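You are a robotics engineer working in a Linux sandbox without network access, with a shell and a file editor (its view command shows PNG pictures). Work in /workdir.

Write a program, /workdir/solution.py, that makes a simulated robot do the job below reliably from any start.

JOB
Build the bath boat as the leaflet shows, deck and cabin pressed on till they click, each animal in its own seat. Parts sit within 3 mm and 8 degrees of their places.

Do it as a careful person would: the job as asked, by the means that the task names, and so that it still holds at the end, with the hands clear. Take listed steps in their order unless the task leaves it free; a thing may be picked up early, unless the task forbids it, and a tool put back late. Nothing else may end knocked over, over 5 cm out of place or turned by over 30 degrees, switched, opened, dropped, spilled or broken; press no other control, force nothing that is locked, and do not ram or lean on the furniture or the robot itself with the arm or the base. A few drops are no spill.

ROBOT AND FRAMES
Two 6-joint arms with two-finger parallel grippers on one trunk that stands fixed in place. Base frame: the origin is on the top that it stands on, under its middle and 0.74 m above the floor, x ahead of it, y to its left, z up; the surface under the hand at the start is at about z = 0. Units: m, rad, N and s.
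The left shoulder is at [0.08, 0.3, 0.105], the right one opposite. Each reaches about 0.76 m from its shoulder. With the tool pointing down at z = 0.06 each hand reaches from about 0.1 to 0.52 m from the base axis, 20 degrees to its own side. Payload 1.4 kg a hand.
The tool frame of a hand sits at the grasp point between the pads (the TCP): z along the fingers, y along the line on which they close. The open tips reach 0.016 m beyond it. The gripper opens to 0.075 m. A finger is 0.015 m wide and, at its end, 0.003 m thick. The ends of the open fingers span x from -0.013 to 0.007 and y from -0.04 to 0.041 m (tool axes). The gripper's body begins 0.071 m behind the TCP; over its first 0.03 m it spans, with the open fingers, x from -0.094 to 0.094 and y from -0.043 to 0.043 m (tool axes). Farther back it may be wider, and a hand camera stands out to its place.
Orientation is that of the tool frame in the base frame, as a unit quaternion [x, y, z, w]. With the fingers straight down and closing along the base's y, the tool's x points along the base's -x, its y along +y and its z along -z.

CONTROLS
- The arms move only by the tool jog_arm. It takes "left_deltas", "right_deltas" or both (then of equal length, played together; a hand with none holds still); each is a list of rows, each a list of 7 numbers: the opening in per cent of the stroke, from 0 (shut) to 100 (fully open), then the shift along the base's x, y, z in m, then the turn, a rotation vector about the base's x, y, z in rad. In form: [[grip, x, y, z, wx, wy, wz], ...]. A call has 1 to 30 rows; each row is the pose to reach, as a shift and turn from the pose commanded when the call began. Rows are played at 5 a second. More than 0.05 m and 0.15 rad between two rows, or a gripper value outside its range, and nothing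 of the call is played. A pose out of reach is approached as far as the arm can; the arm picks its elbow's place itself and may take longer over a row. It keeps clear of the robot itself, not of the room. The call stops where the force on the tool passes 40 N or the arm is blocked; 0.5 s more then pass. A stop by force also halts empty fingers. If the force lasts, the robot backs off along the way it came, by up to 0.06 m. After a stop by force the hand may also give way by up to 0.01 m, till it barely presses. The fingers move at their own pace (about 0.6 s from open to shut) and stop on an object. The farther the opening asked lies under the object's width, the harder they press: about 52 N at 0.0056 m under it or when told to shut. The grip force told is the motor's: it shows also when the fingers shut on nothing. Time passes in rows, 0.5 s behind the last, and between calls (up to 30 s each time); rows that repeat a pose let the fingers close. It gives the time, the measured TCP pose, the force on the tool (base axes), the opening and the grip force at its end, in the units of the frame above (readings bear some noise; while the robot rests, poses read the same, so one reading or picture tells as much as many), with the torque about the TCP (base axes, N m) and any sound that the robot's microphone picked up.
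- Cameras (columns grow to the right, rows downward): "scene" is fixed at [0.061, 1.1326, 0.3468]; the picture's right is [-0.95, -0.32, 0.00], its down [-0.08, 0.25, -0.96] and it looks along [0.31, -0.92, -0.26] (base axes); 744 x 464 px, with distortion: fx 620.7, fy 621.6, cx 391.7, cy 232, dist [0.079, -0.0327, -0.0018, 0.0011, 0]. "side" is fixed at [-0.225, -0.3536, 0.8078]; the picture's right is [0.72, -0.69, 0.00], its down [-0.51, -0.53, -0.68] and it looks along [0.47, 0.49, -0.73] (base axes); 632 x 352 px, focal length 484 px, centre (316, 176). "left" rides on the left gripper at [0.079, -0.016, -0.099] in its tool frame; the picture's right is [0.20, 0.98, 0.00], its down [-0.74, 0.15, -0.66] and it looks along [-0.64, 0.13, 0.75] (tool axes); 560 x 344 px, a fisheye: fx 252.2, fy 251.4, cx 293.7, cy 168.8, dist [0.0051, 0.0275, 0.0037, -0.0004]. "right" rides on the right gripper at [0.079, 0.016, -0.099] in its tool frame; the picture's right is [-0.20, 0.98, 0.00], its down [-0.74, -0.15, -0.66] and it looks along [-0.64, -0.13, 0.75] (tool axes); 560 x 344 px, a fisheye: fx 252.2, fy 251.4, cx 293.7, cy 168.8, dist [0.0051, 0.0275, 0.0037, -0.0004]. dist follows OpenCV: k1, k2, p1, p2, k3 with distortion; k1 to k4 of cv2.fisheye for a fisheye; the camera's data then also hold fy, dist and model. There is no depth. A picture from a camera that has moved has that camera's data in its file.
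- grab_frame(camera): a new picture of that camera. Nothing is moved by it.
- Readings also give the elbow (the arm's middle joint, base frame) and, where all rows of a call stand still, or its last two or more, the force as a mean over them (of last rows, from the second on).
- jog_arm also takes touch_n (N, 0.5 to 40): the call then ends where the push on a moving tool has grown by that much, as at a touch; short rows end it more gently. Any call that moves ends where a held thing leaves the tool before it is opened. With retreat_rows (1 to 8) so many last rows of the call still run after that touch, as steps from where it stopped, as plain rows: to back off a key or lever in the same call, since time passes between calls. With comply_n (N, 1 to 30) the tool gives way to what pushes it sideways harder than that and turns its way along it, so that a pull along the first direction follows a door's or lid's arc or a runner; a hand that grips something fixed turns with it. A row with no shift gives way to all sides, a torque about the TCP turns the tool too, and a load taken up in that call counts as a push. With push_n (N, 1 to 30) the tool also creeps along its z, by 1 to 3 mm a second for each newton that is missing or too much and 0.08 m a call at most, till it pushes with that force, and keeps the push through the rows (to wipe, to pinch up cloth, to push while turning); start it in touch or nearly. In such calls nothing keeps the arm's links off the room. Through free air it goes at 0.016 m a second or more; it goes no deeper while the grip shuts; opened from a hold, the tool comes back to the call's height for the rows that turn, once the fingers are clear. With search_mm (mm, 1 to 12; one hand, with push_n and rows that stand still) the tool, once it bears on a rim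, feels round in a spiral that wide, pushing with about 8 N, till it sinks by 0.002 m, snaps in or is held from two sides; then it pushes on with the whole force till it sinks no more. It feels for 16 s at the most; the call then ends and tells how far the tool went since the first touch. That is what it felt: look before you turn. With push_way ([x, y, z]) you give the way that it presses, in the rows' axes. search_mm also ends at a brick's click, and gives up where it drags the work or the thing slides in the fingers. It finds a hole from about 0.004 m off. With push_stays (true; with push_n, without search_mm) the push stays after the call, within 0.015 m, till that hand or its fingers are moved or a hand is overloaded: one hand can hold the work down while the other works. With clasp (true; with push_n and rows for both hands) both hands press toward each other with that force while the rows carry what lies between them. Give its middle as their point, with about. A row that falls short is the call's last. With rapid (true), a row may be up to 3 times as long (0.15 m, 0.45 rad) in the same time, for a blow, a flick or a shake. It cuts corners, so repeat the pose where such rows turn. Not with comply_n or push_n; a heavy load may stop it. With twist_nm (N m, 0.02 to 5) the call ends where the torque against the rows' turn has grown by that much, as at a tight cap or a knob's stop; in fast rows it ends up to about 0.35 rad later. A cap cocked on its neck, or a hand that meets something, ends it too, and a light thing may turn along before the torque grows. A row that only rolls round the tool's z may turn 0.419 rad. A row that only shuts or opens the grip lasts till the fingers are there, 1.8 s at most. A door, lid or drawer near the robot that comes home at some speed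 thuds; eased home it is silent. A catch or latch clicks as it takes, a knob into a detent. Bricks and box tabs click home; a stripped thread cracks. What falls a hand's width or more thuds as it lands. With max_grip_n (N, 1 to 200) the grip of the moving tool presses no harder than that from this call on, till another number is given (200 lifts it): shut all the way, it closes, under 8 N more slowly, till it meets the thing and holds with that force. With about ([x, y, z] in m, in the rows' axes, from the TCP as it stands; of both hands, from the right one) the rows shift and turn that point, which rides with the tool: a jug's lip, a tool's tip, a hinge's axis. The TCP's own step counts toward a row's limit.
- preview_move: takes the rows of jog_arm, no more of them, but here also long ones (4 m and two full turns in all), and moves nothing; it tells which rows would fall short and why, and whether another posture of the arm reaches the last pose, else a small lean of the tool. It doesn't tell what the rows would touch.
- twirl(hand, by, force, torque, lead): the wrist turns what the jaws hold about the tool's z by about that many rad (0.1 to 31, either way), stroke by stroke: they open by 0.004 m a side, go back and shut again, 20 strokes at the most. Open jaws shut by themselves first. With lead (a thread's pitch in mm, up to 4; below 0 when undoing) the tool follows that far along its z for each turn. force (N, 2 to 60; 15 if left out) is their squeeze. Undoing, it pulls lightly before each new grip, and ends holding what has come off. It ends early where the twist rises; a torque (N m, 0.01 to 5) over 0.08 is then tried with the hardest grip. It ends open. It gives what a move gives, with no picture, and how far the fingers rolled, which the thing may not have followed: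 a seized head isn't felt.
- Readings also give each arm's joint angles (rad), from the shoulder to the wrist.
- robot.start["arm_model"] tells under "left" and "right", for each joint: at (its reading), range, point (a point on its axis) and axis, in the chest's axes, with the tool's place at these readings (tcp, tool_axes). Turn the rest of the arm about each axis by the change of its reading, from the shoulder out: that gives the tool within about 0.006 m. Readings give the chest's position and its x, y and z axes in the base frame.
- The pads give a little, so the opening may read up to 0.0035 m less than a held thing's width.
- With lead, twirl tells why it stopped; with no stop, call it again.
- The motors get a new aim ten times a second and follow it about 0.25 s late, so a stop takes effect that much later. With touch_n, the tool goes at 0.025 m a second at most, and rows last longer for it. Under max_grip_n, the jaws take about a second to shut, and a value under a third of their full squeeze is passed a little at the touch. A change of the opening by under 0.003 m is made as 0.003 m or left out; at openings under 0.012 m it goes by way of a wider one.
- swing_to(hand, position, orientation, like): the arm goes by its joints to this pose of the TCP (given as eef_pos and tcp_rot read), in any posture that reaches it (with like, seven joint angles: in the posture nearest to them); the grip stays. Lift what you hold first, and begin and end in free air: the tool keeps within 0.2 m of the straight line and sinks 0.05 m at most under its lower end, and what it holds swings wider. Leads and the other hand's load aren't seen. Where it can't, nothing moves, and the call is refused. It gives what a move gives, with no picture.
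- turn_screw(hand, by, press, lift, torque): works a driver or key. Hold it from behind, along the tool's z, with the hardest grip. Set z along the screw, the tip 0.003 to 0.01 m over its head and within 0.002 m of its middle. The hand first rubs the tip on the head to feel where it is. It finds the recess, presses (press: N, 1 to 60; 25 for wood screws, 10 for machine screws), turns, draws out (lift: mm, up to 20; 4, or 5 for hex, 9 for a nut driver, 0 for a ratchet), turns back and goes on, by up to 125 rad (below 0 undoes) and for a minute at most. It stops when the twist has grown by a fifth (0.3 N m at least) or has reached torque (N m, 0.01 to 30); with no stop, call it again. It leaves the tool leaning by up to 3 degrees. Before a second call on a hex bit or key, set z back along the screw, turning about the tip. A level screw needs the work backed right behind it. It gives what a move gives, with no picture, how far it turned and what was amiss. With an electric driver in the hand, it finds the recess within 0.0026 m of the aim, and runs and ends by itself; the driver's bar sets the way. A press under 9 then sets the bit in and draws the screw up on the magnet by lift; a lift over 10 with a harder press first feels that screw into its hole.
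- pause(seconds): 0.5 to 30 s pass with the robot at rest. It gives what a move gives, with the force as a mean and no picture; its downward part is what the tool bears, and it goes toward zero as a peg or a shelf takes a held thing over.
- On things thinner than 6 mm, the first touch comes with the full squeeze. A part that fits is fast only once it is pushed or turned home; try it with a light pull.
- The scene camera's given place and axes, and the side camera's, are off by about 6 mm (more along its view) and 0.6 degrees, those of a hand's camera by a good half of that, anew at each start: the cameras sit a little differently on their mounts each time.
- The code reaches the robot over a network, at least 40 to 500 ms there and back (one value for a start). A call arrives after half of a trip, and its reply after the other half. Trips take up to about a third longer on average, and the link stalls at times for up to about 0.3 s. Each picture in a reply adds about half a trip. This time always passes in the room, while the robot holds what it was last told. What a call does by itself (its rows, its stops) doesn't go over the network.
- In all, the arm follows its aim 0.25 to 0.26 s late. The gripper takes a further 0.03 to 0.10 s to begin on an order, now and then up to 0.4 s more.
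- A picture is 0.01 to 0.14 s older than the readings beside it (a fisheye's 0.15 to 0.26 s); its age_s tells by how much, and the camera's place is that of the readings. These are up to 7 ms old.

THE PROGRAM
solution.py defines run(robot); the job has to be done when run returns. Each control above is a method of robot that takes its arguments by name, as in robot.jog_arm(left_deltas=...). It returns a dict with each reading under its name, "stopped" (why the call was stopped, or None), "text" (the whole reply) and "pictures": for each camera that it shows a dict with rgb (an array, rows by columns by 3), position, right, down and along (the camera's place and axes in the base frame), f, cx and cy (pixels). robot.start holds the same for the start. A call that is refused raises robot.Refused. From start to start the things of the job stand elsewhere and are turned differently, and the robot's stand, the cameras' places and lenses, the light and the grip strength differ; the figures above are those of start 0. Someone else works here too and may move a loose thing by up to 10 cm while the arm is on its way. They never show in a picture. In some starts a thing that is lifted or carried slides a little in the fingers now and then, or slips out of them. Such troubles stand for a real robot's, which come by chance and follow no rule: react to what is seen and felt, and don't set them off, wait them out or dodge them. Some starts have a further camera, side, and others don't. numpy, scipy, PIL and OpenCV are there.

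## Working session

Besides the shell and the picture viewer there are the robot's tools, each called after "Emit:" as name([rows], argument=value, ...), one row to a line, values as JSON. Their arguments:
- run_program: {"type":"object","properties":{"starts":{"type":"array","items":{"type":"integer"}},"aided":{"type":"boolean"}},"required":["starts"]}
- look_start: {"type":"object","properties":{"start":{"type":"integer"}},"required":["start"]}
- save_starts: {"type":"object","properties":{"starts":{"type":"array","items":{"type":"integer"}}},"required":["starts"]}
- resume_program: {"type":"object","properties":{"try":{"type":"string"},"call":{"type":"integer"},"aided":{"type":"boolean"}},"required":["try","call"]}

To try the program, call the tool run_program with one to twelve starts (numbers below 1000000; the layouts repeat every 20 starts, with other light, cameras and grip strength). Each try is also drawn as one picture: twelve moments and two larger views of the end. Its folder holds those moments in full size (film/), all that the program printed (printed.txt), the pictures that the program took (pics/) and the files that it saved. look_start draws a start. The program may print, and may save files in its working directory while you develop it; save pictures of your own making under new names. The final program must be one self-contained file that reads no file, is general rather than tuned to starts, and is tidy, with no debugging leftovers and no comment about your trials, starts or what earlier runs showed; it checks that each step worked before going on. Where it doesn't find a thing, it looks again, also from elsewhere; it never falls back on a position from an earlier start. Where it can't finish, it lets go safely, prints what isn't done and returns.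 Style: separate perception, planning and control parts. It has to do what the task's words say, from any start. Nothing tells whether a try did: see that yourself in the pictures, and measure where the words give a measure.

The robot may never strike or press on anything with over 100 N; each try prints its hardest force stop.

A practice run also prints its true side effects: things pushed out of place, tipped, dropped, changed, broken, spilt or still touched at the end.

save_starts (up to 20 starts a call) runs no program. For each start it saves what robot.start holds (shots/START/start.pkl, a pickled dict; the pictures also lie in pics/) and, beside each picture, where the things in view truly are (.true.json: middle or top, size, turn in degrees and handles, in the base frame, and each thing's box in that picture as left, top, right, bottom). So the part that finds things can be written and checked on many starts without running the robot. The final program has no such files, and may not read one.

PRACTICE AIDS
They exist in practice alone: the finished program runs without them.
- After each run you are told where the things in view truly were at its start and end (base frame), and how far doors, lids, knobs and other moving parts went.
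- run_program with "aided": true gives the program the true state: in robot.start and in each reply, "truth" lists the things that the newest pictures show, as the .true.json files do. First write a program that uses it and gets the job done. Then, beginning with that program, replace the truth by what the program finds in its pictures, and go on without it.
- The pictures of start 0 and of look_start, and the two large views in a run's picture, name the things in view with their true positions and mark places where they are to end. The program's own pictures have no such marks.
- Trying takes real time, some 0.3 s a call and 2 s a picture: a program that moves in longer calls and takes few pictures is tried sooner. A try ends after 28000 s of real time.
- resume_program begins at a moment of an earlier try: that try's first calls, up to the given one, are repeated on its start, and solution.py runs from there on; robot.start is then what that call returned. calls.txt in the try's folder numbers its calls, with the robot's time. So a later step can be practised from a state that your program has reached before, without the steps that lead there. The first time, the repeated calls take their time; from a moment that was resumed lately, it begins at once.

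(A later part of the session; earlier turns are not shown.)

View /workdir/dev/slip_373.png

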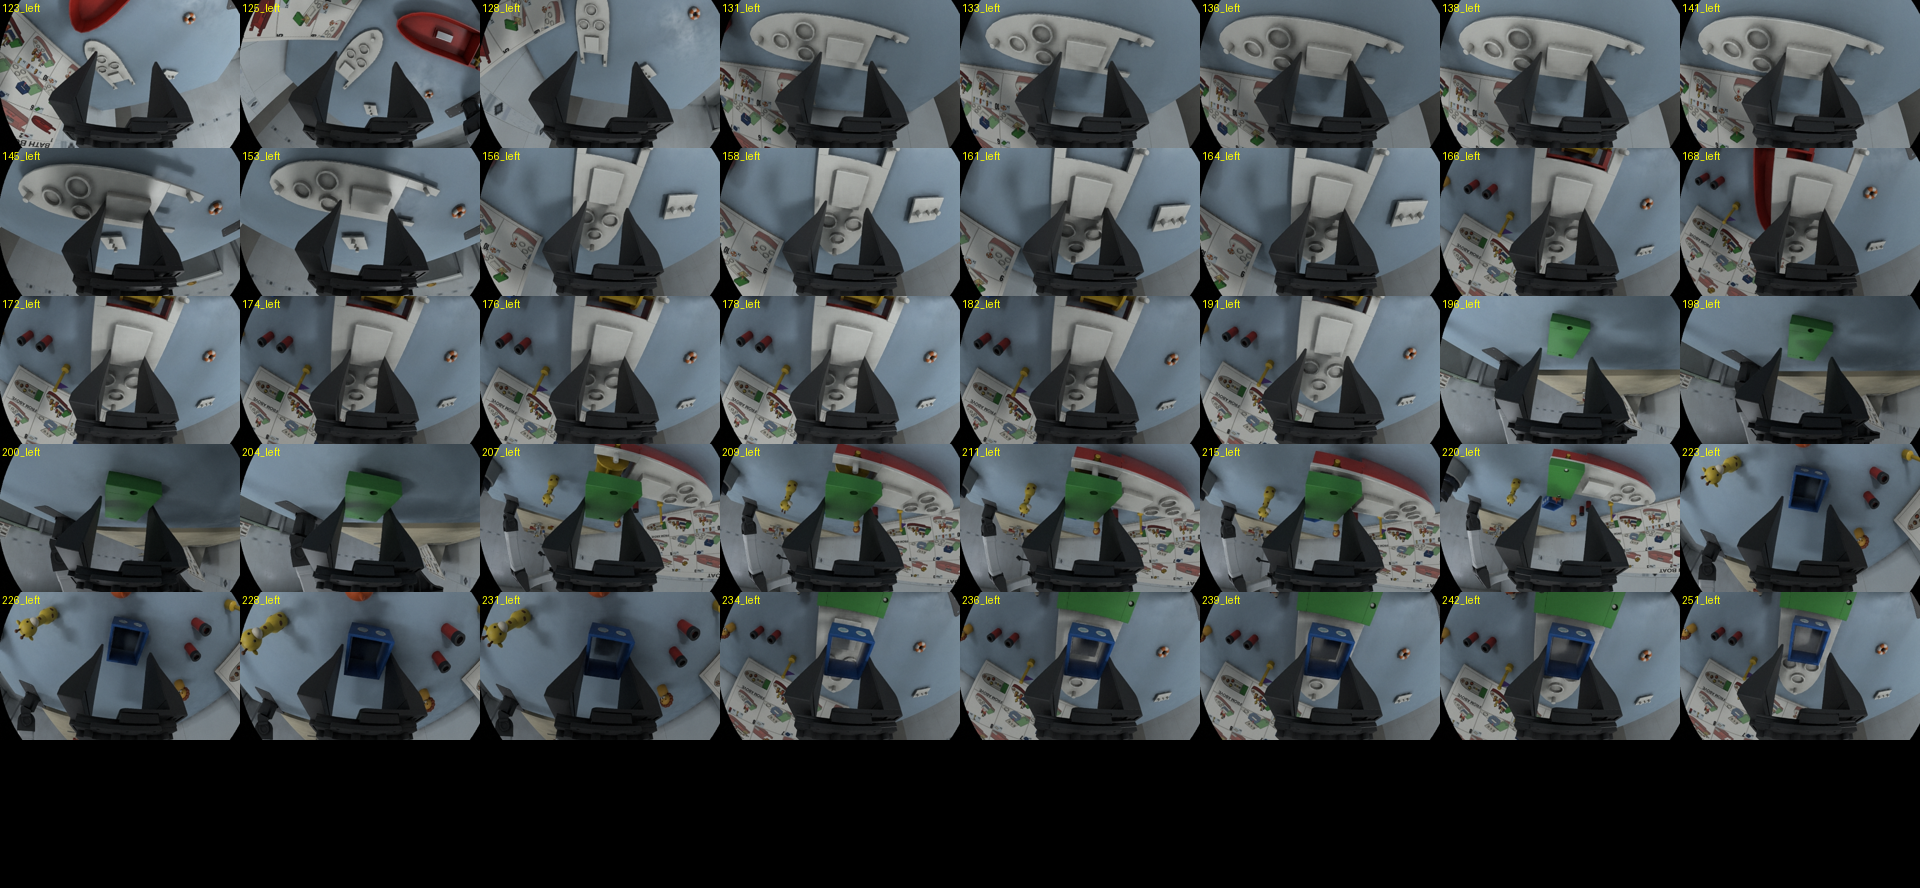

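View /workdir/dev/slip_378.png

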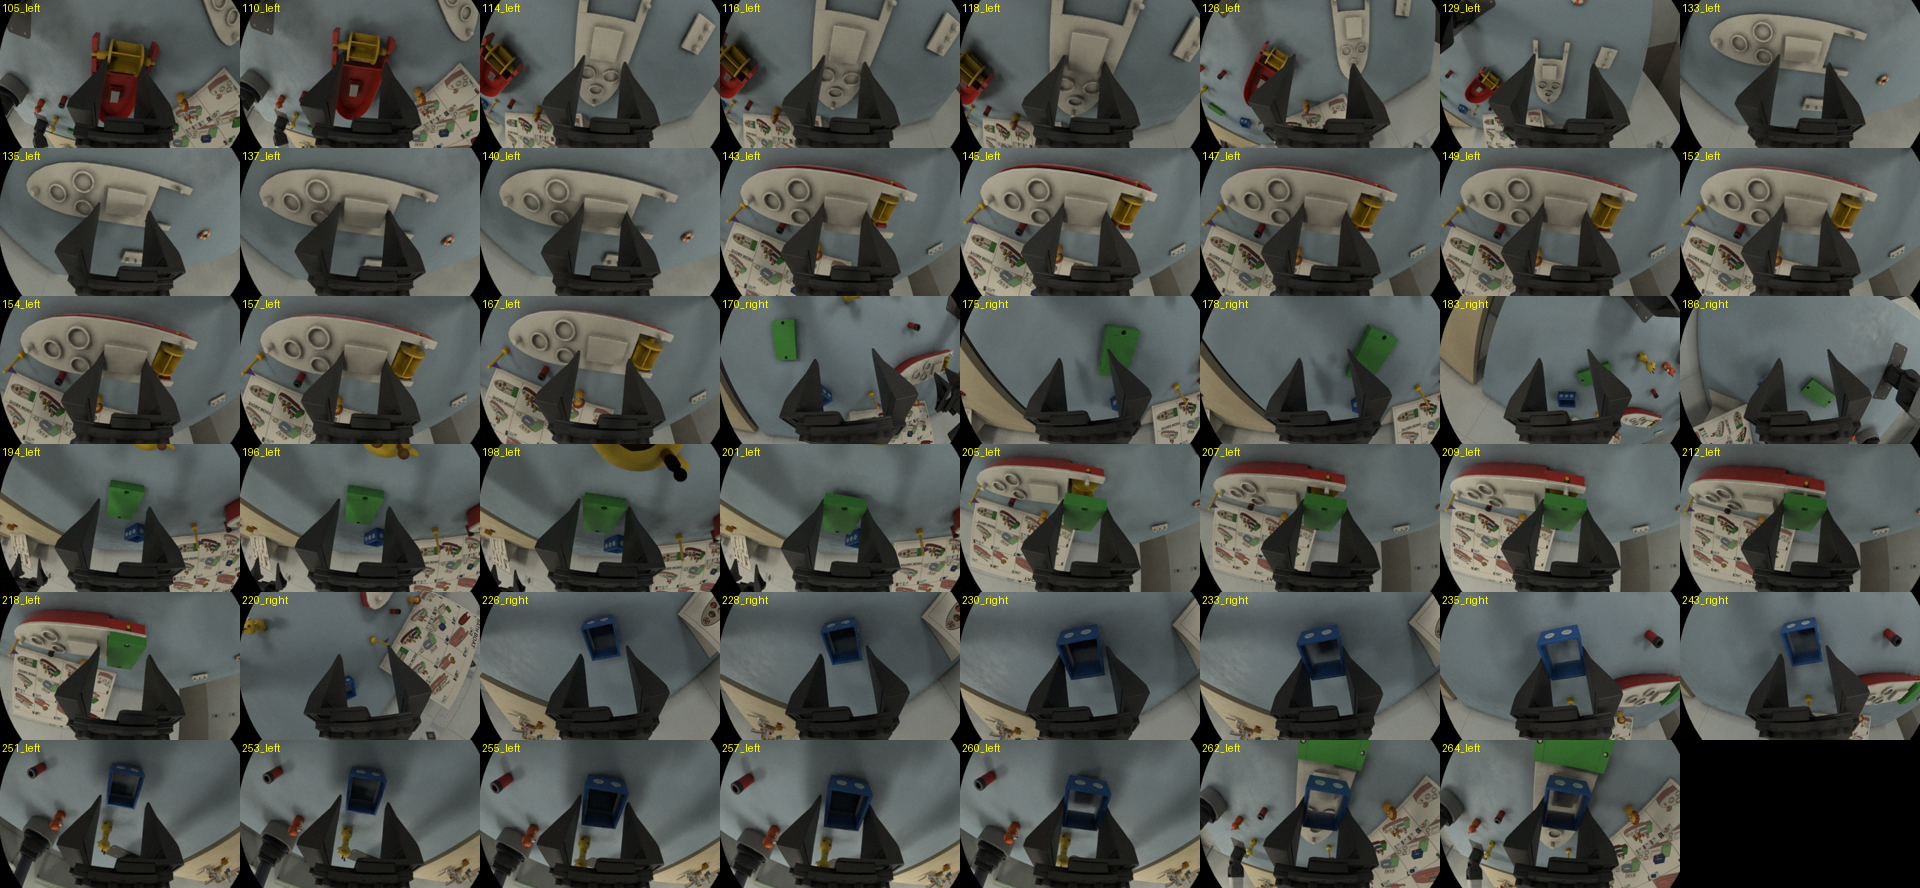

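View /workdir/dev/slip_387.png

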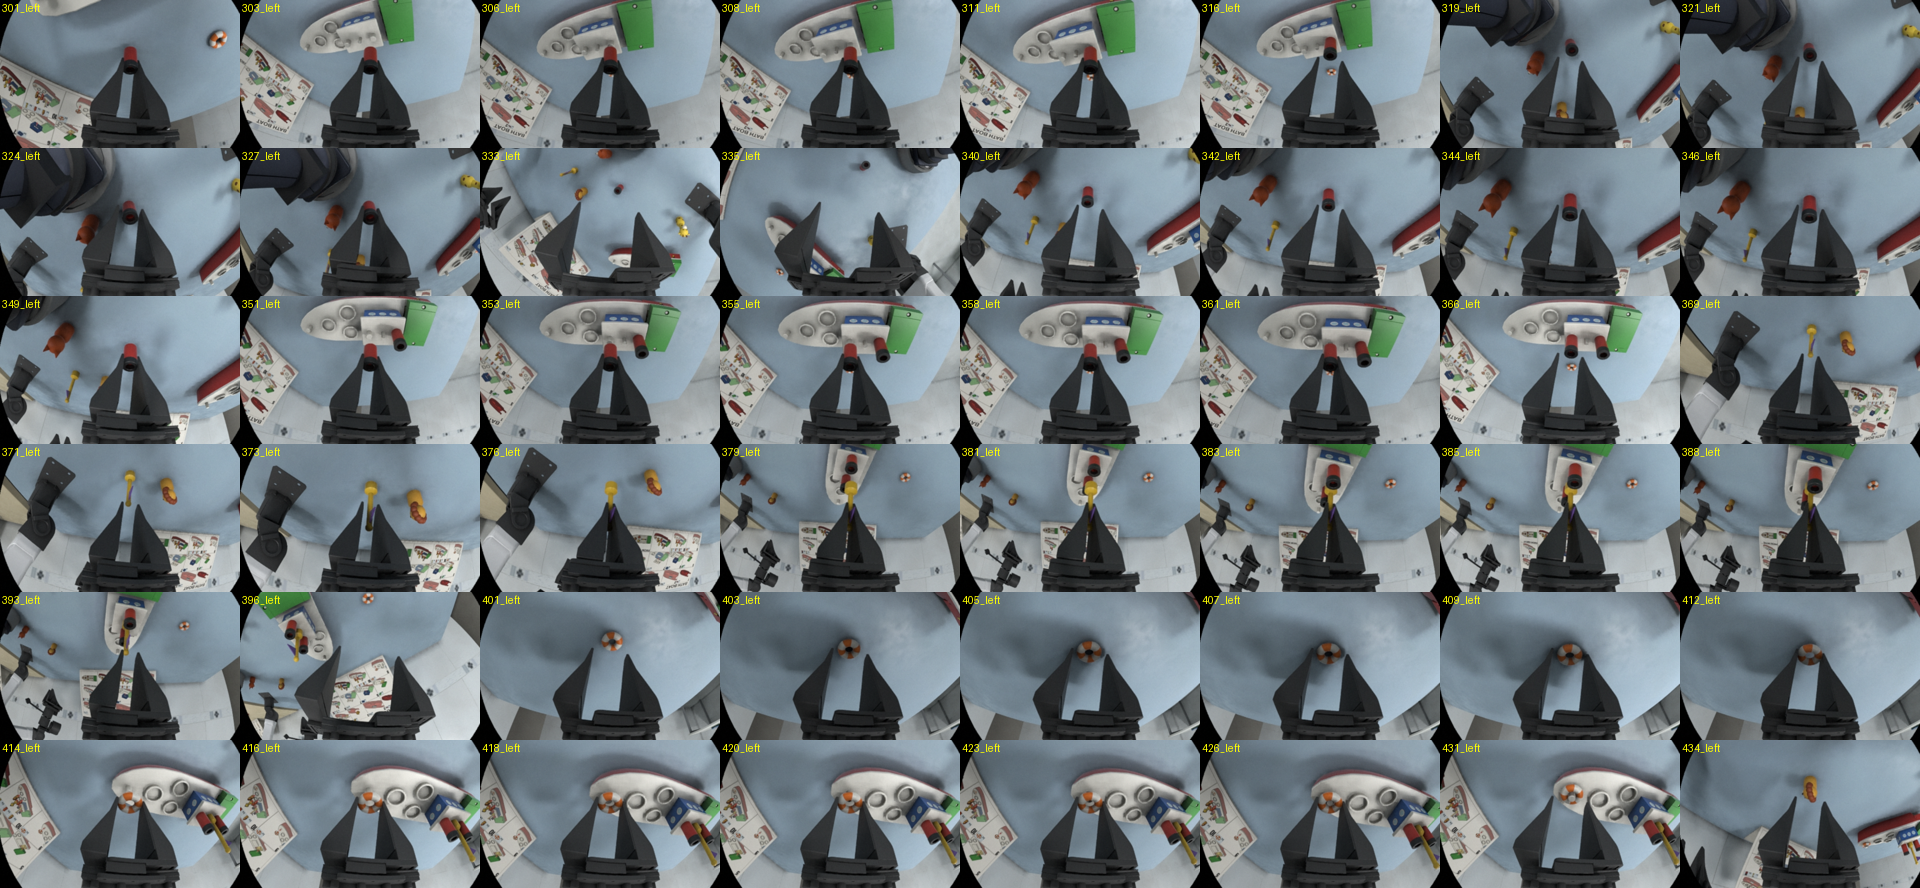

